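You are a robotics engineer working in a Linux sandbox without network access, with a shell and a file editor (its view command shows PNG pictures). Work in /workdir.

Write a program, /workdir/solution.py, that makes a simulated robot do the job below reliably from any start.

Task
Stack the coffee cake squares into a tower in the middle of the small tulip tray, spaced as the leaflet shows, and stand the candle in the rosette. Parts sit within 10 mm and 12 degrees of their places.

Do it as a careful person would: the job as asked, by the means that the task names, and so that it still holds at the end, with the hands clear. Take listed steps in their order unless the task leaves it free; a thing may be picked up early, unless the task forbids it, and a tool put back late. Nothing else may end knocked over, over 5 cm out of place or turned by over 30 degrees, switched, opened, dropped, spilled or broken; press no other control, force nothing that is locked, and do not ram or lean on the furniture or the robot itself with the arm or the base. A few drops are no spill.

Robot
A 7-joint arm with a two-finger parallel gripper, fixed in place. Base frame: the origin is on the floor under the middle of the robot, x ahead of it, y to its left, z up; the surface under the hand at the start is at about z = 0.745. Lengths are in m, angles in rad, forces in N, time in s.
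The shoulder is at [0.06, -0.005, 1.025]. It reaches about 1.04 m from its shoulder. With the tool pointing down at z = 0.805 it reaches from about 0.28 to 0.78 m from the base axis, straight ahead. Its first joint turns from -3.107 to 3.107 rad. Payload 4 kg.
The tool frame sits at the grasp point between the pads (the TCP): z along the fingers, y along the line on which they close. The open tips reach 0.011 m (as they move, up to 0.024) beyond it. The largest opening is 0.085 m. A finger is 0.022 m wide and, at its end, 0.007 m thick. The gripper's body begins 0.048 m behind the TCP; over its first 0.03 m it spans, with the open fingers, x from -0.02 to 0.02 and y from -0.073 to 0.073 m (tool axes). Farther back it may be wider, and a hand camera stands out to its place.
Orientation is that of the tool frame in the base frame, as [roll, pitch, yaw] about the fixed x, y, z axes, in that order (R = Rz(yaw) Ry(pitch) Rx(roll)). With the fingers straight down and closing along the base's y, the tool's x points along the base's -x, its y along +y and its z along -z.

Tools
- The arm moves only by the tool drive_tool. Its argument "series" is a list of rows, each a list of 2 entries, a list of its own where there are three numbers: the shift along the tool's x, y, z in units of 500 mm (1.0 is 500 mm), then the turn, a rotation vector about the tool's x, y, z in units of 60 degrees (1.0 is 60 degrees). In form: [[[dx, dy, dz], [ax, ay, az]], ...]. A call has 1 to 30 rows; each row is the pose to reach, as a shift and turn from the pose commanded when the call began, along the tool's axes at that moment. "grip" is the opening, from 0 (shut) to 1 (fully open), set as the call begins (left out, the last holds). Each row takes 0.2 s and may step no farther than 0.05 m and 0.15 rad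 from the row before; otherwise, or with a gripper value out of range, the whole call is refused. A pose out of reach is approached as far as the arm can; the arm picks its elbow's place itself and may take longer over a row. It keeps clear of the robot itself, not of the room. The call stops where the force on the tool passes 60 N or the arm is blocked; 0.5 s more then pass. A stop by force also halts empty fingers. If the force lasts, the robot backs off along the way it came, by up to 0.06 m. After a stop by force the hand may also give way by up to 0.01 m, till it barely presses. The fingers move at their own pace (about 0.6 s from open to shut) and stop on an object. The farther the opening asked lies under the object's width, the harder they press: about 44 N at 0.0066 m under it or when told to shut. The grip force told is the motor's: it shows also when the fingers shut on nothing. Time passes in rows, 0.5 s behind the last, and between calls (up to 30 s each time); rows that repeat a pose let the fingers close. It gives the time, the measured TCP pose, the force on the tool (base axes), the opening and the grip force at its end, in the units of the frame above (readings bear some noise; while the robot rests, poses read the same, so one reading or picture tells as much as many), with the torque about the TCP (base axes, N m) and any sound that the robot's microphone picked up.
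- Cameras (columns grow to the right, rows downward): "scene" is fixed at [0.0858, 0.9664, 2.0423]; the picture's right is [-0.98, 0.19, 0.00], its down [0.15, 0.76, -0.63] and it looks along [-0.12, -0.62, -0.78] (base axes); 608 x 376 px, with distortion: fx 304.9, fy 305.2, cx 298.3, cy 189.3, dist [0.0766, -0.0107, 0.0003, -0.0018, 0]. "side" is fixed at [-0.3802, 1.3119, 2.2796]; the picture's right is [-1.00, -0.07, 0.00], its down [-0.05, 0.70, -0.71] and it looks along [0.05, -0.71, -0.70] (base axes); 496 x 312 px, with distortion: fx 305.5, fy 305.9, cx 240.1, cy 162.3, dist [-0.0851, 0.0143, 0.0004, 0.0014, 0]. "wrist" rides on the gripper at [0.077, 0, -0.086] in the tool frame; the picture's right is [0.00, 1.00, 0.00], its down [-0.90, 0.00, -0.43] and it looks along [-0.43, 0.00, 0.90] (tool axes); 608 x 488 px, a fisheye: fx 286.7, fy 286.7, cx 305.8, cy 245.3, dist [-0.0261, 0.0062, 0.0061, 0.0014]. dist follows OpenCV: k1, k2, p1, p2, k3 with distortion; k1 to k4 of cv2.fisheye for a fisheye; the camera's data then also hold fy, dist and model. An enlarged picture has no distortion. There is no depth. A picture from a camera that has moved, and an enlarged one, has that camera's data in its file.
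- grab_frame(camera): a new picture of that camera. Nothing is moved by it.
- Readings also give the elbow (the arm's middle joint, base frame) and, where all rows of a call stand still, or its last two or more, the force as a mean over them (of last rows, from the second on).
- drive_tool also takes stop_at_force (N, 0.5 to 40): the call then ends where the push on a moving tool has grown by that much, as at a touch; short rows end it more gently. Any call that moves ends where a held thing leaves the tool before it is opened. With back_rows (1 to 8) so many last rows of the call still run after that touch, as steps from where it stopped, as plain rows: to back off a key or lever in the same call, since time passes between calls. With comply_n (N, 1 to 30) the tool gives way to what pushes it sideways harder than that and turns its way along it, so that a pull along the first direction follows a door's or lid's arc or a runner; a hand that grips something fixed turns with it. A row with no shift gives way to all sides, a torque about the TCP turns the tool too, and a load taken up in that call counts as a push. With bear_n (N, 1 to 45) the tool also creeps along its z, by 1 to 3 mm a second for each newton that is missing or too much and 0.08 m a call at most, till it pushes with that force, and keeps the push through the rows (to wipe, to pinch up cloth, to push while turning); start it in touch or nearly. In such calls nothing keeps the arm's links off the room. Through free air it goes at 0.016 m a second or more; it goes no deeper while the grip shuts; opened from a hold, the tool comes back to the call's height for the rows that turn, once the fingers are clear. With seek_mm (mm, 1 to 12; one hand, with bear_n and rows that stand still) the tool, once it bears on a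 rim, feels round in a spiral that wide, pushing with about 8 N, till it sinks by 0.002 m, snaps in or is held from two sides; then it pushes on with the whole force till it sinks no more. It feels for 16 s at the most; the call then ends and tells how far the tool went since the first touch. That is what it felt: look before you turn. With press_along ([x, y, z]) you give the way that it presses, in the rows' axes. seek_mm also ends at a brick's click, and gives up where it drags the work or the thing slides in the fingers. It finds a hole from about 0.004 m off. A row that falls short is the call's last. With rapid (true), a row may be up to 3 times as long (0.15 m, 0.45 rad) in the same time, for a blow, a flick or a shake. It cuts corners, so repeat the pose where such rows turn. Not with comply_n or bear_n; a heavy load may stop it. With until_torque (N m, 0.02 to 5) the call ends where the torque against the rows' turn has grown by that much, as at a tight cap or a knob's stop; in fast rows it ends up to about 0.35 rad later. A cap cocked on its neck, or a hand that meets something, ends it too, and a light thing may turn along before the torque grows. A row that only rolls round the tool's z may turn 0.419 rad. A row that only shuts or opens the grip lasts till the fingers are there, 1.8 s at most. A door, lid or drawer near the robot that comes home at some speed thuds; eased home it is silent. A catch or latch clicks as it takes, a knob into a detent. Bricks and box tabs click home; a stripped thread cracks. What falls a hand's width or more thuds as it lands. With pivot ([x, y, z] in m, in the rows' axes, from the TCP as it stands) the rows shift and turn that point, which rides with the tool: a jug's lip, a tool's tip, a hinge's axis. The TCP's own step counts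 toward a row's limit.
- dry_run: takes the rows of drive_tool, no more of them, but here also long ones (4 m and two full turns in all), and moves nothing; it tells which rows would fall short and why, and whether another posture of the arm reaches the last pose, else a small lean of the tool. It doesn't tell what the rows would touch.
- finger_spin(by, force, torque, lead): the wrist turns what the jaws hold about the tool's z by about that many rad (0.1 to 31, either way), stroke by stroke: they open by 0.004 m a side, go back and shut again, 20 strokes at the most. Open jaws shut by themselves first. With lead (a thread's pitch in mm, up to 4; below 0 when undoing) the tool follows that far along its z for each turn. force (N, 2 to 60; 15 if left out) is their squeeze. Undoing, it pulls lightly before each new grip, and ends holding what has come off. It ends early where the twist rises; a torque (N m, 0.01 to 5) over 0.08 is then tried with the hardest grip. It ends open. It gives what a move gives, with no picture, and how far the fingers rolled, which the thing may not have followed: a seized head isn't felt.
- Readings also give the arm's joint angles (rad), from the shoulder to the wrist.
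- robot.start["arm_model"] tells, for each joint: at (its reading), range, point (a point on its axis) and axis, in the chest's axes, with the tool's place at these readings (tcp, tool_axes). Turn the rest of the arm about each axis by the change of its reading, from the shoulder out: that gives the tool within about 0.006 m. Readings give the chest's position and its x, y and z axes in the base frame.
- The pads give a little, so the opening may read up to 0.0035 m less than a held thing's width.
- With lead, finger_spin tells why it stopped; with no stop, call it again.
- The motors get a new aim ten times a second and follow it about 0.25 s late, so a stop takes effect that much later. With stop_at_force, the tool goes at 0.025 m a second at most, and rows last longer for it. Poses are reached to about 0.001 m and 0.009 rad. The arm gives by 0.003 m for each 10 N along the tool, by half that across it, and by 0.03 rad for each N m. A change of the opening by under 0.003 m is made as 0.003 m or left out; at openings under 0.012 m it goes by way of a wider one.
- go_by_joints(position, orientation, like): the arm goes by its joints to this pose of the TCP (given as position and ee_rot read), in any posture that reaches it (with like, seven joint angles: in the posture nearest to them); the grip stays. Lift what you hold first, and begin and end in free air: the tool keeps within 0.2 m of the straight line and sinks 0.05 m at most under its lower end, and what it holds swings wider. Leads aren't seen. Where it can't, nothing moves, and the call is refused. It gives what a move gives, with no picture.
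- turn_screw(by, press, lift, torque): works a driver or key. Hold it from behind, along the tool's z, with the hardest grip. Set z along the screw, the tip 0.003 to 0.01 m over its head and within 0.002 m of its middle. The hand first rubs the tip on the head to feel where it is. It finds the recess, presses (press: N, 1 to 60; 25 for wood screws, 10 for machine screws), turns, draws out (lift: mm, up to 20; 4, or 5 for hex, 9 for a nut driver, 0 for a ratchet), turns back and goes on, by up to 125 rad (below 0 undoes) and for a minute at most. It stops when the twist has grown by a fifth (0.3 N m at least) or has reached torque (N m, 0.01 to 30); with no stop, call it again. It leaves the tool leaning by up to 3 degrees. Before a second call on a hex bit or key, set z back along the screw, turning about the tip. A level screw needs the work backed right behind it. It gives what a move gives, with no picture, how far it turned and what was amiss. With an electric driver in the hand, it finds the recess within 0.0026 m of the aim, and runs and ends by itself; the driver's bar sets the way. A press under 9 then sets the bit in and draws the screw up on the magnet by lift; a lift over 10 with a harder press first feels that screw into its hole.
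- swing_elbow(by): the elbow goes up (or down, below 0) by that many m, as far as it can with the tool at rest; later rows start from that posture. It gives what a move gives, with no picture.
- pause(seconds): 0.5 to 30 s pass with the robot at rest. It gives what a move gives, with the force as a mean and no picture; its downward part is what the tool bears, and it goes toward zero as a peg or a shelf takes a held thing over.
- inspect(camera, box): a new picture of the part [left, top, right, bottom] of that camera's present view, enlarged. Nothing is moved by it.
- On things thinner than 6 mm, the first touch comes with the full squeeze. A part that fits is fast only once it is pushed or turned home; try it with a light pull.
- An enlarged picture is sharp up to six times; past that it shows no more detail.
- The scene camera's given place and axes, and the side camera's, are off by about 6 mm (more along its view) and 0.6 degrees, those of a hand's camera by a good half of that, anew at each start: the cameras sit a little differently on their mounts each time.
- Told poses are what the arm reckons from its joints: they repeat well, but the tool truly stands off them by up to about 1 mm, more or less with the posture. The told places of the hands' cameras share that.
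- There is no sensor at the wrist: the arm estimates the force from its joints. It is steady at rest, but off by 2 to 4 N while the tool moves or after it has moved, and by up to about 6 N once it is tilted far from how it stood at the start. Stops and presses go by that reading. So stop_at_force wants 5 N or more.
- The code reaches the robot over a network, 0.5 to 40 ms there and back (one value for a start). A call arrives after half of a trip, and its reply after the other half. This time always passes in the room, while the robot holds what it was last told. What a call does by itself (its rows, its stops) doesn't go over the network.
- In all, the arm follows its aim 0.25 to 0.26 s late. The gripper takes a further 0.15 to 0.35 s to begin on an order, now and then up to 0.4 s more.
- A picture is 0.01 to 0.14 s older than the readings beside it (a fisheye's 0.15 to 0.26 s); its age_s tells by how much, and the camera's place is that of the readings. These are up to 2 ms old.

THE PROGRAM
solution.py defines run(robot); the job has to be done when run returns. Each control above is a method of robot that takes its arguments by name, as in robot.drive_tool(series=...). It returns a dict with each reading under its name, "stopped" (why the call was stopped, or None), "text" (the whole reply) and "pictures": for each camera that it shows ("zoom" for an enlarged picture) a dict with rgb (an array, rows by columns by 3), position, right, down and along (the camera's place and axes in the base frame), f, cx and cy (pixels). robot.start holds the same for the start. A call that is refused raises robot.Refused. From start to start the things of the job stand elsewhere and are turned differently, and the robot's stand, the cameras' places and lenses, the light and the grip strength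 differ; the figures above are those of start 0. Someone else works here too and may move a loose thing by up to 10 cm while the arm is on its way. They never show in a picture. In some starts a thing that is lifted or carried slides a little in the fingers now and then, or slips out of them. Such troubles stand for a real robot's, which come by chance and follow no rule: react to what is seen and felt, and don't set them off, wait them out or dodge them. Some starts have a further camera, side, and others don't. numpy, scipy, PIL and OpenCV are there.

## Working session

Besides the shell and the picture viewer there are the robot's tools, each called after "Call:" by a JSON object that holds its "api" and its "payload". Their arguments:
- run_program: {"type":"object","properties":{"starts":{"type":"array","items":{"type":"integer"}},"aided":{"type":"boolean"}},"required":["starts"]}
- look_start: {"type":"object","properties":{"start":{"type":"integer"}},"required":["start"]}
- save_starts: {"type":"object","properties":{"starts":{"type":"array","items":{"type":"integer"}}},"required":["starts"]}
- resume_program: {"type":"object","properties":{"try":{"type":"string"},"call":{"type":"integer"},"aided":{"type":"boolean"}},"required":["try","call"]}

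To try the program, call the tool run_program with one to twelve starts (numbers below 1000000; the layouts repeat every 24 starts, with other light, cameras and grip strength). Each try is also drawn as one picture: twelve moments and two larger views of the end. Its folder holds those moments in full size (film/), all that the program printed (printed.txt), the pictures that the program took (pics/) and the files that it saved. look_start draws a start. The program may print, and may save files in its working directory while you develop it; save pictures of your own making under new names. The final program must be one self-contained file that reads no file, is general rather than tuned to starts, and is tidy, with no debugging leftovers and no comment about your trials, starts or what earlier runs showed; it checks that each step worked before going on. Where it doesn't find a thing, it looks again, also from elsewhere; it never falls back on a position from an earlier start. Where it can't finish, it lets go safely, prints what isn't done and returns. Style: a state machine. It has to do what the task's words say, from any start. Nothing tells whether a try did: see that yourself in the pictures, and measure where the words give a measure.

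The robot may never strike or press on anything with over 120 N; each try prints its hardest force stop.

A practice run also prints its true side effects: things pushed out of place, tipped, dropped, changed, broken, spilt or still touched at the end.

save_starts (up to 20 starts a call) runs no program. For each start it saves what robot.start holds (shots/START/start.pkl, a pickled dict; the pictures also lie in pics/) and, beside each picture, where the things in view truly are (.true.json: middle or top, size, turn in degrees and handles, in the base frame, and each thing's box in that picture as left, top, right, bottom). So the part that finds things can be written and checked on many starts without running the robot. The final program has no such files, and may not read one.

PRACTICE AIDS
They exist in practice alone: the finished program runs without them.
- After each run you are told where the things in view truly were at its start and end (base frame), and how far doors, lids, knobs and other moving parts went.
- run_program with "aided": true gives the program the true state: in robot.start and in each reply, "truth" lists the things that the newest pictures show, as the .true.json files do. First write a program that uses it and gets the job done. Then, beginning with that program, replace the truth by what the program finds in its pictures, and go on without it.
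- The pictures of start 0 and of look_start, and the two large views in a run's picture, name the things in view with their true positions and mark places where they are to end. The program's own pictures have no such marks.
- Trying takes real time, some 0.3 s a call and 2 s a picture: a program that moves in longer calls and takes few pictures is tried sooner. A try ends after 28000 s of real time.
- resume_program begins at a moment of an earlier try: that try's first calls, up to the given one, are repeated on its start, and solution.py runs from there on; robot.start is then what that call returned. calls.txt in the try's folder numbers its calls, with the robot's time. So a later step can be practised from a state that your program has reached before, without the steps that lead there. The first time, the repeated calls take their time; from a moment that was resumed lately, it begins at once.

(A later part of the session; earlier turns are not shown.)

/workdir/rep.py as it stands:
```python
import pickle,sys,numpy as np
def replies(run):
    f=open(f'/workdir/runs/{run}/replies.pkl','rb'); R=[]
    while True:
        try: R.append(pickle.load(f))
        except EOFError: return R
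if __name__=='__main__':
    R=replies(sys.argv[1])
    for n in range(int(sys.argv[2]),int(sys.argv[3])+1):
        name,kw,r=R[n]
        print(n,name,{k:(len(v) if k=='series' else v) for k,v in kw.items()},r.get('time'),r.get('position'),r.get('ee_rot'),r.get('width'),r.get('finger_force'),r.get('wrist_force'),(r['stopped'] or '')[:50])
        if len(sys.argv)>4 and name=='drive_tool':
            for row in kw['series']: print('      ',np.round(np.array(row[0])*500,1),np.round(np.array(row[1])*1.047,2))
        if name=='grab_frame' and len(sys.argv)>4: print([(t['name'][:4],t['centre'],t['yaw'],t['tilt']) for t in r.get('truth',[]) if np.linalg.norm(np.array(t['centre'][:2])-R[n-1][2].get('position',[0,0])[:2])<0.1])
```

```bash
cd /workdir && cat src/b_vision.py
```

```text
# ---------------------------------------------------------------- pictures

SPONGE, TRAY_WHITE, CANDLE_BLUE = range(len(KINDS), len(KINDS) + 3)
FIELD_OF_VIEW = 1.0


def colour_classes(rgb, white):
    """How well each pixel suits each icing (in the order of KINDS), sponge, tray and candle."""
    smooth = cv2.GaussianBlur(rgb, (0, 0), 1.2)
    log = np.log(np.minimum(smooth / white, 255 / white.max()) + 4)
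    red, yellow = log[..., 0] - log[..., 1], log[..., 1] - log[..., 2]
    warmth, orange, glare = red + yellow, red - 0.5 * yellow, ramp(smooth.max(2), 238, 250)
    rows, columns = red.shape
    light = log[..., 0] - np.log(np.percentile(rgb[rows // 12:3 * rows // 5, columns // 6:-columns // 6], 75) + 4)
    return np.dstack([
        band(yellow - 0.55 * red, -0.16, -0.08, 0.06, 0.15) * ramp(red, -0.04, 0.04) * ramp(light, 0, -0.6),
        band(yellow + 0.07 * glare, 0, 0.05, 0.2, 0.27) * band(orange, -0.15, -0.09, 0.01, 0.05)
        * ramp(light + 3 * yellow, -0.8, -0.4),
        (0.4 * ramp(yellow, 0.17, 0.26) + 0.6 * ramp(yellow + 0.1 * glare, 0.39, 0.5))
        * ramp(orange + 0.2 * glare, -0.15, -0.08) * ramp(orange, 0.14, 0.07),
        band(red + 0.05 * glare, 0.07, 0.15, 0.5, 0.65) * band(yellow, -0.15, -0.08, 0.05, 0.12)
        * ramp(light, -1.3, -0.8),
        band(orange, 0.03, 0.1, 0.52, 0.67) * ramp(warmth, 0.35, 0.7)
        * ramp(light - 0.45 * band(orange, 0.07, 0.13, 0.26, 0.34), -0.1, -0.5),
        ramp(np.abs(warmth), 0.22, 0.12) * ramp(np.abs(red), 0.15, 0.09) * ramp(light, -1.3, -0.9),
        ramp(warmth, -0.15, -0.4) * ramp(yellow, -0.03, -0.1) * ramp(log[..., 2], 3.0, 3.4)])


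def lens_radius(angle, distortion):
    """Distance from the picture's centre, in focal lengths, of a ray at `angle` from the axis."""
    if distortion is None:
        return np.tan(np.minimum(angle, 1.3))
    square = angle * angle
    k1, k2, k3, k4 = distortion
    return angle * (1 + square * (k1 + square * (k2 + square * (k3 + square * k4))))


@lru_cache(maxsize=4)
def pixel_rays(shape, focal, middle, distortion):
    """The ray of every second pixel, in the camera's axes."""
    rows, columns = np.mgrid[:shape[0]:2, :shape[1]:2] + 0.5
    offset = np.dstack([columns - middle[0], rows - middle[1]]) / focal
    angles = np.linspace(0, 1.3, 400)
    angle = np.interp(np.linalg.norm(offset, axis=2), lens_radius(angles, distortion), angles)
    return np.dstack([unit(offset + 1e-9) * np.sin(angle)[..., None], np.cos(angle)])


class View:
    """One picture of the wrist camera; `mount` corrects its told place and axes, `white` its colour cast."""

    def __init__(self, picture, hand, mount, white):
        self.rgb = np.asarray(picture["rgb"], np.float32)[..., :3]
        self.focal, self.middle = float(picture["f"]), (float(picture["cx"]), float(picture["cy"]))
        fisheye = picture.get("model") == "fisheye"
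        self.distortion = tuple(float(k) for k in picture["dist"]) if fisheye else None
        axes = Rotation.from_matrix(np.array([picture[name] for name in ("right", "down", "along")]).T).as_matrix()
        self.told = Frame(np.array(picture["position"], float), axes)
        self.camera = self.told.nudged(mount, self.told.axes)
        self.classes = colour_classes(self.rgb, white)
        smooth = cv2.GaussianBlur(self.rgb, (0, 0), 0.9)
        level = cv2.GaussianBlur(self.rgb.mean(2), (0, 0), 6)[..., None] + 25
        self.slopes = [cv2.Sobel(smooth, cv2.CV_32F, *way, ksize=1) / level for way in ((1, 0), (0, 1))]
        rays = pixel_rays(self.rgb.shape[:2], self.focal, self.middle, self.distortion)
        self.rays = rays @ self.camera.axes.T
        self.free = np.where(rays[..., 2] > np.cos(FIELD_OF_VIEW), np.inf, 0)
        self.free[[0, -1]] = self.free[:, [0, -1]] = 0
        self.hide(hand)

    def hide(self, boxes):
        self.free = self.depth(boxes)

    def depth(self, boxes):
        """How far each ray gets before it meets the hand or one of the boxes."""
        depth = self.free.copy()
        for box in boxes:
            box = replace(box, half=box.half + 0.0015)
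            way = box.centre - self.camera.centre
            spread = way @ way - box.half @ box.half
            near = self.rays @ way > (np.sqrt(spread) if spread > 0 else -np.inf)
            depth[near] = np.minimum(depth[near], box.entry(self.camera.centre, self.rays[near]))
        return depth

    def project(self, points, camera=None):
        x, y, z = np.moveaxis((camera or self.camera).local(points).astype(np.float32), -1, 0)
        off_axis = np.sqrt(x * x + y * y) + 1e-9
        scale = self.focal * lens_radius(np.minimum(np.arctan2(off_axis, z), 1.5), self.distortion) / off_axis
        return np.stack([x * scale + self.middle[0], y * scale + self.middle[1]], -1)

    def lookup(self, points, depth):
        """Row and column of each point, and whether nothing hides it."""
        pixels = self.project(points) + 0.5
        row = np.clip(pixels[..., 1], 0, self.rgb.shape[0] - 1).astype(int)
        column = np.clip(pixels[..., 0], 0, self.rgb.shape[1] - 1).astype(int)
        way = points - self.camera.centre
        return row, column, np.einsum("...i,...i", way, way) < depth[row // 2, column // 2] ** 2

    def find_edges(self, pixels, normals, sign, reach):
        """Offset along each normal (pixels) of the best colour step within reach, and its strength."""
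        steps = np.linspace(-1, 1, 41)
        spots = (pixels[:, None] + normals[:, None] * (reach[:, None] * steps)[..., None]).astype(np.float32)
        across = sum(cv2.remap(slope, spots[..., 0], spots[..., 1], cv2.INTER_CUBIC) * normals[:, axis, None, None]
                     for axis, slope in enumerate(self.slopes))
        strength = np.linalg.norm(across, axis=2) * np.where(across.sum(2) * sign[:, None] < 0, 0.35, 1)
        peaks = np.zeros_like(strength)
        inner = strength[:, 1:-1]
        peaks[:, 1:-1] = inner * ((inner >= strength[:, :-2]) & (inner >= strength[:, 2:]))
        best = (np.sqrt(peaks) * (1 - 0.5 * steps ** 2)).argmax(1)
        return steps[best] * reach, peaks[np.arange(len(best)), best]


def sights_of(views, others=()):
    """Pairs each view with its depth picture of the other things."""
    boxes = [box for thing in others for box in thing.boxes]
    return [(view, view.depth(boxes)) for view in views]


@dataclass
class Fit:
    """A fitted thing, its steps from the guess, the share of its edges found, and their number."""
    thing: Frame
    step: np.ndarray
    support: float
    points: int


def fit_outline(make, sights, spread, reaches, camera=lambda step, view: view.camera):
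    """Lays the outline of make(step) on the edges in the pictures; `spread` is each step's prior."""
    spread = np.asarray(spread, float)
    step, support, points = np.zeros(len(spread)), 0.0, 0
    for reach in reaches:
        trials = [step] + list(step + 0.01 * np.diag(spread))
        things = [make(trial) for trial in trials]
        rows, misses, weights = [], [], []
        for view, depth in sights:
            eye = view.camera.centre
            spots, ways, shown, sign = things[0].outline(eye)
            shown = shown & view.lookup(spots, depth)[2]
            if not shown.any():
                continue
            pixels = np.array([view.project(thing.outline(eye)[0][shown], camera(trial, view))
                               for trial, thing in zip(trials, things)], float)
            ahead = view.project(spots[shown] + 0.002 * unit(ways[shown]), camera(step, view))
            normals = unit(ahead - pixels[0] + 1e-9) @ np.array([[0, 1], [-1, 0]])
            scale = view.focal / np.linalg.norm(spots[shown] - eye, axis=1)
            offset, strength = view.find_edges(pixels[0], normals, sign[shown], 1.5 + reach * scale)
            noise = 0.5 + 0.0004 * scale
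            rows.append(((pixels[1:] - pixels[0]) * normals).sum(2).T / 0.01 / noise[:, None])
            misses.append(offset / noise)
            weights.append(ramp(strength, 0.03, 0.12))
        if not rows:
            return Fit(make(step), step, 0.0, 0)
        rows, misses, weights = np.vstack(rows), np.concatenate(misses), np.concatenate(weights)
        change = np.zeros(len(step))
        for tolerance in np.geomspace(max(reach / 0.001, 1.2), 1.2, 6):
            trust = weights / (1 + ((misses - rows @ change) / tolerance) ** 2)
            change = np.linalg.solve((rows.T * trust) @ rows + np.eye(len(step)),
                                     rows.T @ (trust * misses) - step / spread)
        step = step + change * spread
        support, points = np.mean(weights * (np.abs(misses - rows @ change) < 1.5)), len(rows)
    return Fit(make(step), step, support, points)


# ---------------------------------------------------------------- finding the tray

def grid_over(area, spacing, height):
    x, y = (np.arange(low, high + spacing / 2, spacing) for low, high in np.transpose(area))
    return np.stack(np.meshgrid(x, y, [height], indexing="ij"), -1)[:, :, 0]


def fit_tray(tray, sights, spread=(0.01, 0.01, 0.1), reaches=(0.008, 0.004, 0.002)):
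    return fit_outline(lambda s: tray.nudged(np.array([s[0], s[1], 0, 0, 0, s[2]])), sights, spread, reaches)


def search_tray(sights, table):
    """The best fit of a rim that is white within and not white without."""
    spacing = 0.004
    ground = grid_over(WORK_AREA + [[-0.2], [0.2]], spacing, table + (TRAY_SIDE + TRAY_END) / 2)
    white = np.zeros(ground.shape[:2], np.float32)
    for view, depth in sights:
        row, column, seen = view.lookup(ground, depth)
        white += seen * (view.classes[row, column, TRAY_WHITE] - 0.5)
    around = grid_over([[-0.224] * 2, [0.224] * 2], spacing, 0)
    yaws, scores = np.radians(np.arange(-90, 90, 3)), []
    for yaw in yaws:
        beyond = (np.abs(around @ turn(UP * yaw))[..., :2] - TRAY_HALF).max(-1)
        kernel = -np.sign(beyond) * (np.abs(beyond) < 0.016)
        scores.append(cv2.filter2D(white, -1, kernel.astype(np.float32), borderType=cv2.BORDER_CONSTANT))
    k, i, j = np.unravel_index(np.argmax(scores), np.shape(scores))
    return fit_tray(Tray(np.r_[ground[i, j, :2], table], turn(UP * yaws[k])), sights)


def calibrate(tray, views):
    """Fits the tray's place (steps 0 to 3) and the camera's mounting (steps 4 to 9) together."""
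    return fit_outline(lambda s: tray.nudged(np.array([s[0], s[1], s[2], 0, 0, s[3]])), sights_of(views),
                       [0.02, 0.02, 0.0003, 0.1] + [0.002] * 3 + [0.004] * 3, (0.014, 0.01, 0.006, 0.003, 0.002),
                       lambda s, view: view.told.nudged(s[4:], view.told.axes))


def colour_cast(tray, views):
    """The colour that the camera gives to the tray's plain white, where that is not overexposed."""
    floor = tray.out(grid_over(np.outer([-0.9, 0.9], TRAY_HALF), 0.004, TRAY_FLOOR))
    colours = [np.ones((10, 3))]
    for view in views:
        smooth = cv2.GaussianBlur(view.rgb, (0, 0), 1.2)
        pale = (smooth.min(2) > 0.7 * smooth.max(2)) & (smooth.max(2) < 248)
        plain = cv2.erode(pale.astype(np.uint8), np.ones((5, 5))) > 0
        row, column, seen = view.lookup(floor, view.free)
        colours.append(smooth[row, column][seen & plain[row, column]])
    colours = np.vstack(colours)
    return np.median(colours / colours.mean(1, keepdims=True), axis=0).astype(np.float32)


# ---------------------------------------------------------------- finding cakes and the candle

# How far a pose may be off, along and about three axes.
AT_REST = np.array([0.003, 0.003, 0.001, 0.01, 0.01, 0.06])
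FLAT = np.array([0.003, 0.003, 0.003, 0.002, 0.002, 0.06])
ANY_TILT = np.array([0.003, 0.003, 0.003, 0.06, 0.06, 0.06])
ROUGHLY = np.array([0.005, 0.005, 0.002, 0.01, 0.01, 0.12])
TUMBLED = np.array([0.006, 0.006, 0.006, 0.2, 0.2, 0.2])
IN_HAND = np.array([0.002, 0.001, 0.004, 0.015, 0.06, 0.03])
SLID = np.array([0.005, 0.001, 0.008, 0.02, 0.25, 0.03])


def cake_colours(centres, axes, sights):
    """How well cakes at these poses show sponge together with each icing, and sponge alone.

    Icing shows its colour where it faces up, so on a tumbled cake its strip counts for more than its face."""
    turned = np.broadcast_to(np.swapaxes(axes, -1, -2), (len(centres), 3, 3))
    middles, normals = centres[:, None] + PATCHES.mean(1) @ turned, PATCH_NORMALS @ turned
    worth = np.c_[ramp(normals[:, 0, 2], -0.3, 0.6), np.ones((len(centres), 5)),
                  0.3 * ramp(normals[:, 6:, 2], 0.4, 0.8)]
    in_sight, matches = np.zeros(worth.shape), np.zeros(worth.shape + (SPONGE + 1,))
    for view, depth in sights:
        way = view.camera.centre - middles
        distance = np.linalg.norm(way, axis=2)
        weight = worth * np.clip((way * normals).sum(2) / distance - 0.15, 0, 0.5) * 0.3 / np.maximum(distance, 0.15)
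        pose, patch = np.nonzero(weight)
        row, column, seen = view.lookup(centres[pose, None] + PATCHES[patch] @ turned[pose], depth)
        share = seen * weight[pose, patch, None] / seen.shape[1]
        in_sight[pose, patch] += share.sum(1)
        matches[pose, patch] += np.einsum("psk,ps->pk", view.classes[row, column, :SPONGE + 1], share)
    sponge, sides = matches[:, ~PATCH_ICED, SPONGE:].sum(1), in_sight[:, ~PATCH_ICED, None].sum(1)
    icing, tops = matches[:, PATCH_ICED, :SPONGE].sum(1), in_sight[:, PATCH_ICED, None].sum(1)
    iced = ramp((icing + 0.04) / (tops + 0.1), 0, 0.4)
    return (2 * sponge + icing) / (2 * sides + tops + 0.1) * (0.5 + 0.5 * iced), sponge / (sides + 0.05)


def candle_colours(centres, axes, sights):
    """How well candles at these poses show as a blue stripe."""
    upward = axes[..., None, :, 2]
    spine = centres[:, None] + np.linspace(COLLAR_TOP + 0.003, SHOULDER, 9)[:, None] * upward
    blue, in_sight = np.zeros(len(centres)), np.zeros(len(centres))
    for view, depth in sights:
        aside = 1.9 * WAX_RADIUS * unit(np.cross(spine - view.camera.centre, upward) + 1e-9)
        row, column, seen = view.lookup(np.stack([spine, spine + aside, spine - aside]), depth)
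        middle, left, right = view.classes[row, column, CANDLE_BLUE]
        blue += (seen[0] * (middle - (left + right) / 2)).mean(1)
        in_sight += seen[0].mean(1)
    return blue / (in_sight + 0.1)


def colour_scores(thing, centres, axes, sights):
    """For each kind that such a thing may be, how well it shows its colours at these poses."""
    if thing.kind == "candle":
        return {"candle": candle_colours(centres, axes, sights)}
    return dict(zip(KINDS, cake_colours(centres, axes, sights)[0].T))


def climb(thing, sights, spread, axes=np.eye(3), rounds=6):
    """The pose near this one whose colours suit best, by sampling ever more narrowly."""
    random = np.random.default_rng(0)
    mean, spread = np.zeros(6), np.array(spread, float)
    for _ in range(rounds):
        steps = mean + spread * random.standard_normal((250, 6))
        scores = colour_scores(thing, thing.centre + steps[:, :3] @ axes.T,
                               turn(steps[:, 3:] @ axes.T) @ thing.axes, sights)[thing.kind]
        best = steps[np.argsort(scores)[-25:]]
        mean, spread = best.mean(0), 0.25 * spread + 0.85 * best.std(0)
    return thing.nudged(mean, axes)


@dataclass
class Sighting:
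    """A cake or the candle with the evidence for it."""
    thing: Frame
    colours: dict
    support: float
    points: int

    @property
    def colour(self):
        return self.colours[self.thing.kind]

    @property
    def merit(self):
        return self.colour + self.support if self.points >= 12 else 0.0

    @property
    def sure(self):
        outlined = self.support > 0.9 and self.points >= 36
        return (self.merit > 1.05 and self.support > 0.62 and (self.colour > 0.25 or outlined)
                and self.colour > max(self.colours.values()) - 0.2)


def sight(thing, sights, spread, axes=np.eye(3)):
    """Fits the thing to the pictures, from a pose that is right to a few millimetres."""
    fit = fit_outline(lambda step: thing.nudged(step, axes), sights, spread, (0.004, 0.0025, 0.0015))
    scores = colour_scores(thing, fit.thing.centre[None], fit.thing.axes, sights)
    return Sighting(fit.thing, {kind: score[0] for kind, score in scores.items()}, fit.support, fit.points)


def best_of(sightings):
    return max(sightings, key=lambda sighting: sighting.merit)


def sight_near(thing, sights, spread, axes=np.eye(3), span=(0, 1)):
    """Like sight, but where the fit is poor it also starts from around, along the axes in `span`."""
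    sighting = sight(thing, sights, spread, axes)
    if sighting.support > 0.75:
        return sighting
    starts = [thing.shifted(axes[:, span] @ step) for step in product((-0.006, 0, 0.006), repeat=2) if any(step)]
    best = best_of([sighting] + [sight(start, sights, spread, axes) for start in starts])
    return sighting if sighting.sure and sighting.merit > best.merit - 0.12 else best


def sight_resting(thing, sights):
    """Fits a thing that lies somewhere; a cake that lies nearly flat on a face is taken to lie flat."""
    sighting = sight_near(thing, sights, ANY_TILT)
    faces = np.vstack([sighting.thing.axes.T, -sighting.thing.axes.T])
    top = faces[faces[:, 2].argmax()]
    if thing.kind == "candle" or top[2] < np.cos(0.25):
        return sighting
    flat = sight_near(sighting.thing.nudged(np.r_[0, 0, 0, np.cross(top, UP)]), sights, FLAT)
    return flat if flat.merit > sighting.merit - 0.08 else sighting


def overlap(thing, others):
    """How deep the thing would stand in the others."""
    inner = np.vstack([thing.body.skin(0.012), thing.centre])
    return max([-box.distance(inner).min() for other in others for box in other.boxes], default=-1)


def tipped(tips, ways):
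    """Upright, and tipped by each of the angles in so many ways."""
    level_axes = spokes(np.linspace(0, 2 * np.pi, ways, endpoint=False))
    return [np.eye(3)] + [turn(tip * axis) for tip in tips for axis in level_axes]


QUARTER_TURN = turn(np.outer(np.radians(np.arange(0, 90, 15)), UP))
CAKE_POSTURES = tipped((0.7, np.pi / 2, 2.4), 4) + [turn([np.pi, 0, 0])]
CANDLE_POSTURES = tipped((0.7, np.pi / 2), 16)


def cake_seeds(sights, area, feet, postures, kinds, others):
    """For each posture, the poses of a coarse grid that stand out by their colours, best first."""
    columns = [KINDS.index(kind) for kind in kinds]
    ground = np.array([grid_over(area, 0.009, foot) for foot in feet])
    middles = ground + UP * CAKE_HALF[2]
    vacant, borne = np.ones(ground.shape[:3], bool), ground[..., 2] == feet[0]
    for box in (box for thing in others for box in thing.boxes):
        vacant &= box.distance(middles) > 0.012
        borne |= box.distance(ground) < 0.025
    likely = vacant & borne
    likely[likely] = cake_colours(middles[likely], np.eye(3), sights)[1][:, 0] > 0.12
    for posture in postures:
        attitudes, centres = QUARTER_TURN @ posture, ground + UP * Box(UP, posture, CAKE_HALF).height
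        scores = np.zeros(likely.shape + (len(attitudes), len(kinds)))
        for k, axes in enumerate(attitudes):
            colours, sponge = cake_colours(centres[likely], axes, sights)
            scores[likely, k] = colours[:, columns] * ramp(sponge, 0, 0.4)
        best, seeds = scores.max((3, 4)), []
        peaks = zip(*np.nonzero((best == maximum_filter(best, (1, 5, 5))) & (best > 0.35)))
        for peak in sorted(peaks, key=lambda peak: -best[peak]):
            k, kind = np.unravel_index(scores[peak].argmax(), scores.shape[3:])
            seeds.append(Cake(centres[peak], attitudes[k], kinds[kind]))
        yield seeds


def rests(cake, table, others):
    """Whether it lies on the table, a board, the tray or other cakes, as a picture of a cake would not."""
    foot = cake.centre[2] - cake.body.height - table
    return foot > -0.007 and (foot < 0.015 or overlap(cake.shifted(-0.005 * UP), others) > 0)


def find_cakes(views, area, table, known, missing, thorough):
    """The missing cakes that lie in the area: upright ones and, if thorough, stacked and tumbled ones."""
    found, missing = [], +Counter({kind: missing[kind] for kind in KINDS})
    levels = table + np.array([0.007, 0.042, 0.076])
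    passes = [(levels[:1], CAKE_POSTURES[:1], ROUGHLY, 6), (levels, CAKE_POSTURES[:1], ROUGHLY, 6),
              (levels, CAKE_POSTURES, TUMBLED, 1)]
    for feet, postures, spread, extra in passes if thorough else passes[:1]:
        if not missing:
            break
        sights = sights_of(views, known + found)
        rough = [sight(climb(seed, sights, spread), sights, ANY_TILT)
                 for seeds in cake_seeds(sights, area, feet, postures, list(missing), known + found)
                 for seed in seeds[:2 * sum(missing.values()) + extra]]
        for guess in sorted(rough, key=lambda sighting: -sighting.merit):
            if missing and guess.merit > 0.75 and overlap(guess.thing, known + found) < 0.008:
                cake = replace(guess.thing, kind=max(missing, key=guess.colours.get))
                sighting = sight_resting(cake, sights_of(views, known + found))
                clear = sighting.colour > 0.45 and (sighting.support > 0.78 or sighting.thing.tilt < 0.2)
                if sighting.sure and clear and rests(sighting.thing, table, known + found):
                    found.append(sighting.thing)
                    missing -= Counter([cake.kind])
    return found


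def either_way(candle):
    """The candle and, unless it stands, the same stripe with the wick at the other end."""
    reverse = candle.nudged(np.array([0, 0, COLLAR_TOP + WAX_TOP, np.pi, 0, 0]), candle.axes)
    return [way for way in (candle, reverse) if way.tilt < 2.2]


def find_candle(views, area, table, known):
    """The candle, standing or lying, as a list of one; empty if the pictures don't show it."""
    sights = sights_of(views, known)
    heights = table + np.array([0.007, 0.016, 0.03, 0.045, 0.06, 0.08, 0.1, 0.12, 0.14, 0.16])
    spots = np.vstack([grid_over(area, 0.005, height).reshape(-1, 3) for height in heights])
    blue, in_sight = np.zeros(len(spots)), np.full(len(spots), 0.5)
    for view, depth in sights:
        row, column, seen = view.lookup(spots, depth)
        blue += seen * view.classes[row, column, CANDLE_BLUE]
        in_sight += seen
    spots = spots[np.argsort(-blue / in_sight)[:3000]]
    scores = np.array([candle_colours(spots, axes, sights) for axes in CANDLE_POSTURES])
    sightings = []
    for _ in range(4):
        k, i = np.unravel_index(scores.argmax(), scores.shape)
        scores[:, np.linalg.norm(spots - spots[i], axis=1) < 0.02] = -1
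        rough = climb(Candle(spots[i], CANDLE_POSTURES[k]), sights, TUMBLED)
        sightings += [sight(way, sights, ANY_TILT) for way in either_way(rough)]
    best = best_of(sightings)
    return [best.thing] if best.sure else []
```

```bash
cd /workdir && cat src/z_debug.py && cat jt.py && cat simplan.py && ls runs | tail -20
```

```text
# ================================================================ DEBUG (not part of the final program)
import builtins as _b, pickle as _pickle, time as _time, traceback as _tb, os as _os
_out = open(_os.environ.get('DBG_OUT', 'out.txt'), 'w')
np.set_printoptions(precision=1, suppress=True, linewidth=200)
def _log(*a): _b.print(*a, file=_out, flush=True)
def print(*a): _log('>>>>', *a); _b.print(*[str(x)[:90] for x in a])
class _Rec:
    def __init__(s, robot):
        s.r = robot; s.Refused = robot.Refused; s.start = robot.start; s.n = 0; s.truth = []; s.time = 0
        s.f = open('replies.pkl', 'wb') if not _os.environ.get('DBG_OUT') else None; s.keep('start', {}, robot.start)
    def keep(s, name, kw, r):
        if s.f:
            q = dict(r); q['pictures'] = {c: {k: v for k, v in p.items() if k != 'rgb'} for c, p in r.get('pictures', {}).items()}
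            _pickle.dump((name, kw, q), s.f); s.f.flush()
    def __getattr__(s, name):
        def f(**kw):
            s.n += 1
            if s.n > 1600: raise SystemError('debug call limit')
            r = _fault(s, kw) if name == 'drive_tool' and _armed else getattr(s.r, name)(**kw); s.keep(name, kw, r); s.time = r.get('time', s.time)
            if name == 'grab_frame': s.truth = r.get('truth') or []
            extra = [l for l in r['text'].split('\n') if l.startswith(('heard', 'fell', 'row', 'short')) or 'short' in l]
            if r['stopped'] or extra: _log('     !! call', s.n, name, (r['stopped'] or '')[:60], extra, r.get('width'), r.get('finger_force'), r.get('wrist_force'))
            return r
        return f
_K = dict(choc='chocolate', whit='white', coff='coffee', rose='rosette', birt='candle', smal='tray')
def _err(t):
    kind = getattr(t, 'kind', 'tray'); T = [x for x in _R.truth if _K.get(x['name'][:4]) == kind]
    s = '%s %s y%.0f t%.0f' % (kind[:5], np.round(t.centre * 1e3).astype(int), np.degrees(wrap(t.yaw, np.pi / 2)), np.degrees(t.tilt))
    if not T: return s
    c = t.out(UP * dict(rosette=.007, candle=-.012, tray=.0165).get(kind, 0))
    x = min(T, key=lambda x: np.linalg.norm(x['centre'] - c))
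    return s + ' err %s y%.0f (true tilt %d)' % ((c - x['centre']) * 1e3, np.degrees(wrap(t.yaw - np.radians(x['yaw']), np.pi / 2)), x['tilt'])
def _wrap(cls, name, before=None, after=None):
    g = getattr(cls, name)
    def f(s, *a, **k):
        if before: before(s, *a)
        r = g(s, *a, **k)
        if after: after(s, r, *a)
        return r
    f.__name__ = name; setattr(cls, name, f)
for _n in 'start find_tray search approach grip carry lower release check wind_up'.split():
    _wrap(Job, _n, lambda s, n=_n: _log('[%d %.0fs] %s' % (_R.n, _R.time, n), *([s.searches[0][0] * 1e3] if n == 'search' else [])))
_wrap(Job, 'find_tray', after=lambda s, r: s.tray and _log('   tray', _err(s.tray), 'mount', s.arm.mount * 1e3, 'white', s.arm.white * 100))
_wrap(Job, 'update_tray', after=lambda s, r, v: _log('   tray', _err(s.tray)))
def _things(s, r, v, area, thorough):
    for t in s.things:
        if within(area, t): _log('     ', _err(t))
    _log('   missing', dict(s.missing))
_wrap(Job, 'update_things', after=_things)
_wrap(Job, 'choose_move', after=lambda s, r, p, sp: _log('MOVE', p, s.place, s.move and (_err(s.move.thing), 'grasp', np.round(attitude(s.move.grasp), 2).tolist(), s.move.opening, 'drop', np.round(attitude(s.move.drop), 2).tolist(), round(s.move.cost, 2))))
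_last = [None]
def _note(g):
    def f(*a, **k):
        r = g(*a, **k); _last[0] = r; return r
    return f
sight_near = _note(sight_near); sight = _note(sight); fit_tray = _note(fit_tray)
def _ev(): x = _last[0]; return 'c%.2f s%.2f n%d' % (getattr(x, 'colour', 0), x.support, x.points)
_wrap(Job, 'find_again', after=lambda s, r, t, v: _log('     seen', _err(r), _ev(), *(['misfit %.2f' % misfit(r, s.goal(s.place))] if s.place is not None and misfit(r, s.goal(s.place)) < 2 else [])))
_wrap(Job, 'check_tray', after=lambda s, r, v: _log('     tray', _ev(), _last[0].step * 1e3))
_wrap(Arm, 'check_cargo', after=lambda s, r, *a: _log('     held', _err(s.cargo), 'in hand', s.held.centre * 1e3, _ev(), s.opening, s.squeeze))
_wrap(Arm, 'wait_for_fingers', after=lambda s, r: _log('     fingers', r, round(s.opening, 4), round(s.squeeze, 1)))
_wrap(Job, 'recover', lambda s, u, st: _log('     last evidence', _last[0] and _ev()))
import re as _re
_start = int((_re.findall(r'start(\d+)', _os.getcwd()) or [0])[-1]); _rng = np.random.default_rng(_start)
_armed, _count = [], Counter()
_plan = {}
if 2000 <= _start < 2100: _plan = {int(k): _rng.uniform(0.3, 1) for k in _rng.choice(14, 3, replace=False) + 1}
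if 3000 <= _start < 3100: _plan = {int(k): _rng.uniform(0.4, 1.2) for k in _rng.choice(14, 5, replace=False) + 1}
if 3100 <= _start < 3200: _plan = {15: _rng.uniform(0.3, 0.8), 14: _rng.uniform(0.6, 1.2), int(_rng.integers(10, 14)): 1}
if 2100 <= _start < 2200: _plan = {15: _rng.uniform(0.3, 1)}
def _arm_fault(s):
    if s.arm.held and s.place is not None and s.place + 1 in _plan: _armed.append((_plan.pop(s.place + 1), s.arm.opening, handling(s.arm.held)))
    if 2200 <= _start < 2300 and s.place in (3, 10) and not _count[s.place]:
        _count[s.place] = 1; new = s.tray.nudged(np.r_[_rng.uniform(-.05, .05, 2), 0, 0, 0, _rng.uniform(-.3, .3)]); _log('FAULT tray belief', (new.centre - s.tray.centre) * 1e3)
        s.things = [t.carried(s.tray, new) if s.tray.holds(t) else t for t in s.things]; s.tray = new
_wrap(Job, 'carry', _arm_fault)
def _fault(s, kw):
    share, opening, manner = _armed.pop(); rows = kw['series']; k = max(1, int(share * len(rows)))
    s.r.drive_tool(series=rows[:k]); still = [[[0, 0, 0], [0, 0, 0]]]
    tip = _rng.uniform(0.7, 1.0) if 3000 <= _start < 3200 else 0
    if tip: s.r.drive_tool(series=[[[0, 0, -.02], [0, 0, 0]]]); s.r.drive_tool(series=[[[0, 0, 0], [0, tip * j / 8 / 1.047, 0]] for j in range(1, 9)])
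    s.r.drive_tool(series=still, grip=(manner.release + .008) / .085); s.r.pause(seconds=1.0)
    if tip: s.r.drive_tool(series=[[[0, 0, 0], [0, -tip * j / 8 / 1.047, 0]] for j in range(1, 9)])
    r = dict(s.r.drive_tool(series=still, grip=manner.grip / .085)); r['stopped'] = 'the held thing left the tool'; _log('FAULT drop at', r['position'])
    return r
_run = run
def run(robot):
    global _R
    _R = _Rec(robot); t = _time.time()
    try: _run(_R)
    except Exception: _log(_tb.format_exc()); raise
    _log('calls', _R.n, 'time', _R.time, 'real', round(_time.time() - t))
from rep import replies
import sys,numpy as np
np.set_printoptions(precision=2,suppress=True,linewidth=200)
R=replies(sys.argv[1])
key=[k for k in R[1][2] if 'joint' in k][0]
if len(sys.argv)==2:
    print(list(R[1][2])); print([ (j['range']) for j in R[0][2]['arm_model']['joints']] if 'joints' in R[0][2]['arm_model'] else R[0][2]['arm_model'])
else:
  for n in range(int(sys.argv[2]),int(sys.argv[3])+1):
    name,kw,r=R[n]
    if name in('drive_tool','go_by_joints') and len(kw.get('series',[0]*9))>int(sys.argv[4]): print(n,len(kw.get('series',[])),np.array(r['position']),np.array(r['ee_rot']),np.array(r[key]),np.array(r['elbow']))
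"""Belief-space test: a thing falls near the tower; how many moves till all is done?"""
from replay import load
import sys,numpy as np,time,collections
m=load(None,own=False); UP=m.UP; m._err=lambda t:""; np.seterr(all="raise",under="ignore")
np.set_printoptions(precision=1,suppress=True,linewidth=200)
class R:
    start=dict(position=[.5,0,1],ee_rot=[np.pi,0,np.pi],width=.08,finger_force=0,stopped=None)
HOMES=[('chocolate',.655,-.224),('white',.495,-.306),('white',.655,.224),('white',.495,-.224),('chocolate',.575,-.306),('chocolate',.735,-.224),('white',.495,.224),('chocolate',.575,.306),('chocolate',.655,-.306),('coffee',.575,.224),('coffee',.495,.306),('coffee',.735,.306),('coffee',.575,-.224),('rosette',.655,.306)]
def settle(t):
    if t.kind=='candle': return t
    F=np.vstack([t.axes.T,-t.axes.T]); top=F[F[:,2].argmax()]
    if top[2]>.999: return t
    foot=t.centre[2]-t.body.height; ax=np.cross(top,UP); t=t.nudged(np.r_[0,0,0,m.unit(ax)*np.arccos(top[2])])
    return t.shifted(UP*(foot+t.body.height-t.centre[2]))
def trial(seed,verbose=False):
    rs=np.random.default_rng(seed); j=m.Job(R); y0=rs.uniform(-.06,.04)
    j.tray=m.Tray(np.array([rs.uniform(.575,.595),y0,.745]),m.turn(UP*(np.pi/2+rs.uniform(-.07,.07))))
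    j.things=[m.Cake(np.array([x,y+y0,.773]),m.turn(UP*rs.uniform(-.1,.1)),k) for k,x,y in HOMES]+[m.Candle(np.array([.735,y0-.306,.811]),np.eye(3))]
    j.note_homes(); n=rs.integers(0,15)
    for p in range(n+1):
        g=j.goal(p); c=[t for t in j.things if t.kind==g.kind and not j.tray.holds(t)]; t=c[rs.integers(len(c))]; j.things.remove(t)
        if p<n: j.things.append(g.shifted(np.r_[rs.normal(0,.001,2),0]))
    for _ in range(5000):
        tip=rs.choice([0,np.pi/2,np.pi/2,np.pi/2,np.pi]) if t.kind!='candle' else np.pi/2
        yaw=rs.uniform(0,6.3) if rs.random()<.5 else j.tray.yaw+rs.integers(4)*np.pi/2+rs.normal(0,.08)
        if t.kind=='candle': tip+=.04
        t=m.replace(t,centre=np.r_[g.centre[:2]+rs.normal(0,.06,2),1],axes=m.turn(UP*yaw)@m.turn([tip,0,0]))
        rim=j.tray.boxes; floor=.749 if j.tray.holds(t) else (.755 if abs(t.centre[1]-y0)>.17 and t.centre[0]>.45 else .745)
        if t.centre[0]>.76: continue
        t=t.shifted(UP*(floor+min(b.centre[2]-b.height for b in t.boxes)*-1))
        if min(b.distance(np.vstack([q.skin(.006) for q in t.boxes])).min() for o in j.things+[j.tray] for b in o.boxes)>.0005: break
    j.things.append(t); desc='%d: n=%d %s at %s tip %.1f yaw %.0f'%(seed,n,t.kind,j.tray.local(t.centre)*1e3,tip,np.degrees(m.wrap(yaw-j.tray.yaw))); t0=time.time(); moves=0
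    while True:
        op,sp=j.progress()
        if not op: return True,moves-(15-n),desc,time.time()-t0
        if j.detours>12: return False,'loop',desc,time.time()-t0
        j.choose_move(op[0],sp)
        if not j.move: return False,'none after %d'%moves,desc,time.time()-t0
        mv=j.move; moves+=1
        if verbose: print('  ',op[0],j.place,mv.thing.kind,mv.thing.centre*1e3,'t%.0f'%np.degrees(mv.thing.tilt),'->',mv.goal.centre*1e3,'t%.0f'%np.degrees(mv.goal.tilt),np.round(m.attitude(mv.grasp),2).tolist(),np.round(m.attitude(mv.drop),2).tolist(),'%.2f'%mv.cost)
        j.things.remove(mv.thing); j.things.append(settle(mv.goal))
if __name__=='__main__':
    if sys.argv[1]=='-v':
        for s in sys.argv[2:]: print(trial(int(s),True))
    else:
        C=collections.Counter()
        for s in range(int(sys.argv[1]),int(sys.argv[2])):
            ok,extra,desc,dt=trial(s); C[extra if ok else 'fail']+=1
            if not ok or extra>4: print(ok,extra,desc,'%.0fs'%dt,flush=True)
        print(dict(C))
032_start1011
032_start1026
032_start1041
032_start20
033_start2000
033_start2003
033_start2100
033_start2200
034_start112
034_start21
034_start22
034_start23
035_start21
035_start3000
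035_start3001
035_start3002
036_start3001
036_start3003
036_start3100
036_start3101
```

```bash
cd /workdir && python jt.py runs/036_start3003 205 260 2; grep -n "MOVE\|>>>>\|FAULT" runs/036_start3003/out.txt | head -40 | cut -c1-220
```

```text
23:MOVE 0 0 ('choco [ 651 -192  772] y2 t0 err [-0.9 -0.  -1.5] y0 (true tilt 0)', 'grasp', [0.04, -0.0, -0.0], 0.062, 'drop', [0.05, 0.0, -0.0], np.float64(0.01))
31:FAULT drop at [0.5869, 0.0025, 0.8602]
35:>>>> carry: the chocolate square slipped out of the fingers
43:MOVE 0 0 ('choco [626   6 765] y14 t0 err [-1.1 -1.  -2. ] y0 (true tilt 0)', 'grasp', [0.25, 0.0, 0.0], 0.062, 'drop', [0.05, 0.0, -0.0], np.float64(0.01))
61:MOVE 1 1 ('choco [ 651 -275  772] y3 t0 err [-0.9 -0.6 -1. ] y1 (true tilt 0)', 'grasp', [0.05, -0.0, 0.0], 0.062, 'drop', [0.05, -0.0, -0.0], np.float64(0.02))
69:FAULT drop at [0.643, -0.0265, 0.8571]
73:>>>> carry: the chocolate square slipped out of the fingers
82:MOVE 1 1 ('choco [670 -26 772] y4 t19 err [-0.4 -1.1 -2.2] y0 (true tilt 19)', 'grasp', [0.07, -0.01, 0.1], 0.062, 'drop', [0.05, -0.0, -0.23], np.float64(0.07))
100:MOVE 2 2 ('choco [ 571 -275  772] y6 t0 err [-1.4 -0.8 -1.1] y0 (true tilt 0)', 'grasp', [0.11, -0.0, 0.0], 0.062, 'drop', [0.05, 0.0, -0.0], np.float64(0.02))
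118:MOVE 3 3 ('choco [572 347 772] y-2 t0 err [-1.2 -0.6 -1.5] y-0 (true tilt 0)', 'grasp', [-0.04, 0.0, 0.0], 0.062, 'drop', [0.05, 0.0, 0.0], np.float64(0.02))
122:>>>> approach: the chocolate square is not where it was expected
132:MOVE 3 3 ('choco [ 732 -194  771] y5 t0 err [-0.4 -1.7 -1.9] y-0 (true tilt 0)', 'grasp', [-1.49, -0.0, 0.1], 0.062, 'drop', [0.05, 0.0, 0.1], np.float64(0.19))
150:MOVE 4 4 ('choco [553 324 771] y-2 t0 err [-0.4 -1.1 -2. ] y1 (true tilt 0)', 'grasp', [1.53, 0.0, 0.7], 0.062, 'drop', [-1.52, -0.0, 0.7], np.float64(2.05))
168:>>>> check: the chocolate square is not where it was expected
179:>>>> search: the arm did not reach its pose
190:>>>> search: the arm did not reach its pose
201:>>>> search: the arm did not reach its pose
212:>>>> search: the arm did not reach its pose
223:>>>> search: the arm did not reach its pose
234:>>>> search: the arm did not reach its pose
245:>>>> search: the arm did not reach its pose
256:>>>> search: the arm did not reach its pose
267:>>>> search: the arm did not reach its pose
278:>>>> search: the arm did not reach its pose
289:>>>> search: the arm did not reach its pose
300:>>>> search: the arm did not reach its pose
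311:>>>> search: the arm did not reach its pose
322:>>>> search: the arm did not reach its pose
333:>>>> search: the arm did not reach its pose
344:>>>> search: the arm did not reach its pose
355:>>>> search: the arm did not reach its pose
366:>>>> search: the arm did not reach its pose
377:>>>> search: the arm did not reach its pose
388:>>>> search: the arm did not reach its pose
399:>>>> search: the arm did not reach its pose
410:>>>> search: the arm did not reach its pose
421:>>>> search: the arm did not reach its pose
432:>>>> search: the arm did not reach its pose
443:>>>> search: the arm did not reach its pose
454:>>>> search: the arm did not reach its poseTraceback (most recent call last):
  File "/workdir/jt.py", line 4, in <module>
    R=replies(sys.argv[1])
  File "/workdir/rep.py", line 3, in replies
    f=open(f'/workdir/runs/{run}/replies.pkl','rb'); R=[]
FileNotFoundError: [Errno 2] No such file or directory: '/workdir/runs/runs/036_start3003/replies.pkl'
```

```bash
cd /workdir && grep -n "MOVE\|>>>>\|FAULT" runs/036_start3001/out.txt | head -50 | cut -c1-220; cat rep.py
```

```text
23:MOVE 0 0 ('choco [575 247 772] y-0 t0 err [ 0.4  0.7 -0.8] y-0 (true tilt 0)', 'grasp', [-0.0, 0.0, 0.0], 0.062, 'drop', [-0.08, -0.0, -0.0], np.float64(0.01))
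41:MOVE 1 1 ('choco [ 651 -288  772] y3 t0 err [ 0.8  0.3 -1.1] y-1 (true tilt 0)', 'grasp', [0.06, -0.0, -0.0], 0.062, 'drop', [-0.08, 0.0, 0.0], np.float64(0.02))
61:MOVE 2 2 ('choco [ 572 -372  771] y7 t0 err [-0.5 -0.4 -1.5] y-0 (true tilt 0)', 'grasp', [0.12, -0.0, 0.0], 0.062, 'drop', [-0.08, -0.0, -0.0], np.float64(0.02))
80:MOVE 3 3 ('choco [ 653 -370  772] y4 t0 err [ 0.  -0.4 -1.5] y0 (true tilt 0)', 'grasp', [0.07, 0.0, 0.1], 0.062, 'drop', [-0.08, 0.0, 0.1], np.float64(0.1))
89:FAULT drop at [0.5183, -0.1191, 0.8573]
93:>>>> carry: the chocolate square slipped out of the fingers
103:MOVE 3 3 ('choco [ 548 -120  766] y-3 t0 err [ 0.8  0.3 -0.8] y0 (true tilt 0)', 'grasp', [-1.62, -0.0, 0.0], 0.062, 'drop', [-0.08, -0.0, 0.0], np.float64(0.05))
121:MOVE 4 4 ('choco [ 731 -286  772] y7 t0 err [ 1.5  0.5 -1.2] y1 (true tilt 0)', 'grasp', [-1.46, -0.0, 0.2], 0.062, 'drop', [-0.08, -0.0, 0.2], np.float64(0.3))
130:FAULT drop at [0.6704, -0.1756, 0.8594]
134:>>>> carry: the chocolate square slipped out of the fingers
147:MOVE 4 4 ('choco [ 661 -169  771] y-19 t15 err [ 0.5 -0.1 -1.7] y1 (true tilt 16)', 'grasp', [-0.34, -0.0, 0.1], 0.062, 'drop', [-0.08, 0.0, -0.16], np.float64(0.34))
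165:MOVE 5 5 ('white [656 164 772] y-1 t0 err [ 0.8 -0.2 -1.1] y0 (true tilt 0)', 'grasp', [-0.01, 0.0, 0.0], 0.062, 'drop', [-0.08, 0.0, -0.0], np.float64(0.46))
185:MOVE 6 6 ('white [ 493 -375  773] y-2 t0 err [-0.4 -0.8 -0.1] y0 (true tilt 0)', 'grasp', [-0.03, 0.0, 0.0], 0.062, 'drop', [-0.08, -0.0, -0.0], np.float64(0.34))
205:MOVE 7 7 ('white [ 490 -293  772] y8 t0 err [-0.3 -0.5 -0.5] y-0 (true tilt 0)', 'grasp', [0.13, 0.0, 0.0], 0.062, 'drop', [-1.65, 0.0, -0.0], np.float64(0.46))
223:MOVE 8 8 ('white [494 164 772] y-1 t0 err [-0.5  0.  -1.2] y0 (true tilt 0)', 'grasp', [1.56, -0.0, 0.0], 0.062, 'drop', [-1.65, 0.0, 0.0], np.float64(0.46))
254:MOVE 9 9 ('coffe [575 164 772] y-5 t0 err [-0.1 -0.2 -1. ] y1 (true tilt 0)', 'grasp', [-0.1, 0.0, 0.0], 0.062, 'drop', [-0.08, -0.0, -0.0], np.float64(0.01))
273:MOVE 10 10 ('coffe [495 247 772] y1 t0 err [-0.3  0.6 -0.8] y-0 (true tilt 0)', 'grasp', [0.02, 0.0, 0.0], 0.062, 'drop', [-0.08, 0.0, -0.0], np.float64(0.02))
281:FAULT drop at [0.5962, 0.031, 0.8936]
285:>>>> carry: the coffee square slipped out of the fingers
300:MOVE 10 None ('coffe [559 -26 802] y-5 t0 err [-0.4 -0.1 -1.2] y0 (true tilt 0)', 'grasp', [-0.08, 0.0, 0.0], 0.062, 'drop', [-0.79, -0.0, -0.0], np.float64(0.0))
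317:MOVE 9 None ('white [593   4 766] y-4 t0 err [ 0.  -0.6 -0.7] y-0 (true tilt 0)', 'grasp', [1.5, 0.0, -0.0], 0.054, 'drop', [-0.0, -0.0, -0.0], np.float64(1.33))
332:MOVE 5 None ('coffe [599  60 777] y-7 t88 err [ 2.  -0.2 -0.6] y-3 (true tilt 90)', 'grasp', [-0.12, 0.24, 0.2], 0.062, 'drop', [1.57, 0.0, -0.83], np.float64(1.5))
337:>>>> approach: the coffee square is not where it was expected
353:MOVE 5 None ('coffe [599  60 777] y-6 t88 err [ 2.2 -0.4 -0.9] y-2 (true tilt 90)', 'grasp', [-0.11, 0.23, 0.2], 0.062, 'drop', [1.57, 0.0, -0.84], np.float64(2.2))
358:>>>> approach: the coffee square is not where it was expected
374:MOVE 5 None ('coffe [599  60 777] y-7 t88 err [ 2.  -0.3 -0.8] y-3 (true tilt 90)', 'grasp', [-0.12, 0.24, 0.2], 0.062, 'drop', [1.57, 0.0, -0.84], np.float64(2.9))
401:MOVE 5 5 ('white [655 164 773] y0 t0 err [ 1.4 -0.4 -0.3] y0 (true tilt 0)', 'grasp', [0.01, 0.0, -0.0], 0.062, 'drop', [-0.08, -0.0, -0.0], np.float64(0.38))
434:MOVE 9 9 ('coffe [ 492 -374  774] y45 t0 err [ 0.7 -0.5  0.7] y-0 (true tilt 0)', 'grasp', [-0.79, 0.0, -0.0], 0.062, 'drop', [-0.08, 0.0, 0.01], np.float64(0.0))
452:MOVE 10 10 ('coffe [ 570 -290  773] y6 t0 err [ 0.4 -0.4  0. ] y-1 (true tilt 0)', 'grasp', [0.11, 0.0, 0.0], 0.062, 'drop', [-0.08, -0.0, -0.0], np.float64(0.02))
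471:MOVE 11 11 ('coffe [736 247 773] y-2 t0 err [0.8 1.3 0.5] y1 (true tilt 0)', 'grasp', [-0.04, -0.0, 0.2], 0.062, 'drop', [-1.65, -0.0, 0.2], np.float64(0.17))
489:MOVE 12 12 ('coffe [494 246 779] y-4 t90 err [ 0.3  1.7 -0.4] y1 (true tilt 90)', 'grasp', [-1.55, -0.0, -0.42], 0.062, 'drop', [1.49, 0.0, 1.15], np.float64(1.67))
497:FAULT drop at [0.552, 0.0657, 0.8748]
501:>>>> carry: the coffee square slipped out of the fingers
519:MOVE 12 12 ('coffe [569  53 772] y-2 t10 err [ 0.3  0.4 -0.1] y-0 (true tilt 9)', 'grasp', [1.53, 0.0, -0.0], 0.062, 'drop', [-1.65, 0.0, -0.18], np.float64(0.45))
554:MOVE 13 13 ('roset [656 247 774] y-5 t0 err [0.9 0.9 0.9] y1 (true tilt 0)', 'grasp', [-0.09, 0.0, 0.0], 0.062, 'drop', [-0.08, -0.0, 0.0], np.float64(0.02))
563:FAULT drop at [0.605, 0.008, 0.9285]
567:>>>> carry: the rosette square slipped out of the fingers
578:>>>> search: the arm did not reach its pose
589:>>>> search: the arm did not reach its pose
600:>>>> search: the arm did not reach its pose
611:>>>> search: the arm did not reach its pose
622:>>>> search: the arm did not reach its pose
633:>>>> search: the arm did not reach its pose
644:>>>> search: the arm did not reach its pose
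655:>>>> search: the arm did not reach its pose
666:>>>> search: the arm did not reach its pose
677:>>>> search: the arm did not reach its pose
688:>>>> search: the arm did not reach its pose
699:>>>> search: the arm did not reach its pose
710:>>>> search: the arm did not reach its pose
import pickle,sys,numpy as np
def replies(run):
    f=open(f'/workdir/runs/{run}/replies.pkl','rb'); R=[]
    while True:
        try: R.append(pickle.load(f))
        except EOFError: return R
if __name__=='__main__':
    R=replies(sys.argv[1])
    for n in range(int(sys.argv[2]),int(sys.argv[3])+1):
        name,kw,r=R[n]
        print(n,name,{k:(len(v) if k=='series' else v) for k,v in kw.items()},r.get('time'),r.get('position'),r.get('ee_rot'),r.get('width'),r.get('finger_force'),r.get('wrist_force'),(r['stopped'] or '')[:50])
        if len(sys.argv)>4 and name=='drive_tool':
            for row in kw['series']: print('      ',np.round(np.array(row[0])*500,1),np.round(np.array(row[1])*1.047,2))
        if name=='grab_frame' and len(sys.argv)>4: print([(t['name'][:4],t['centre'],t['yaw'],t['tilt']) for t in r.get('truth',[]) if np.linalg.norm(np.array(t['centre'][:2])-R[n-1][2].get('position',[0,0])[:2])<0.1])
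```

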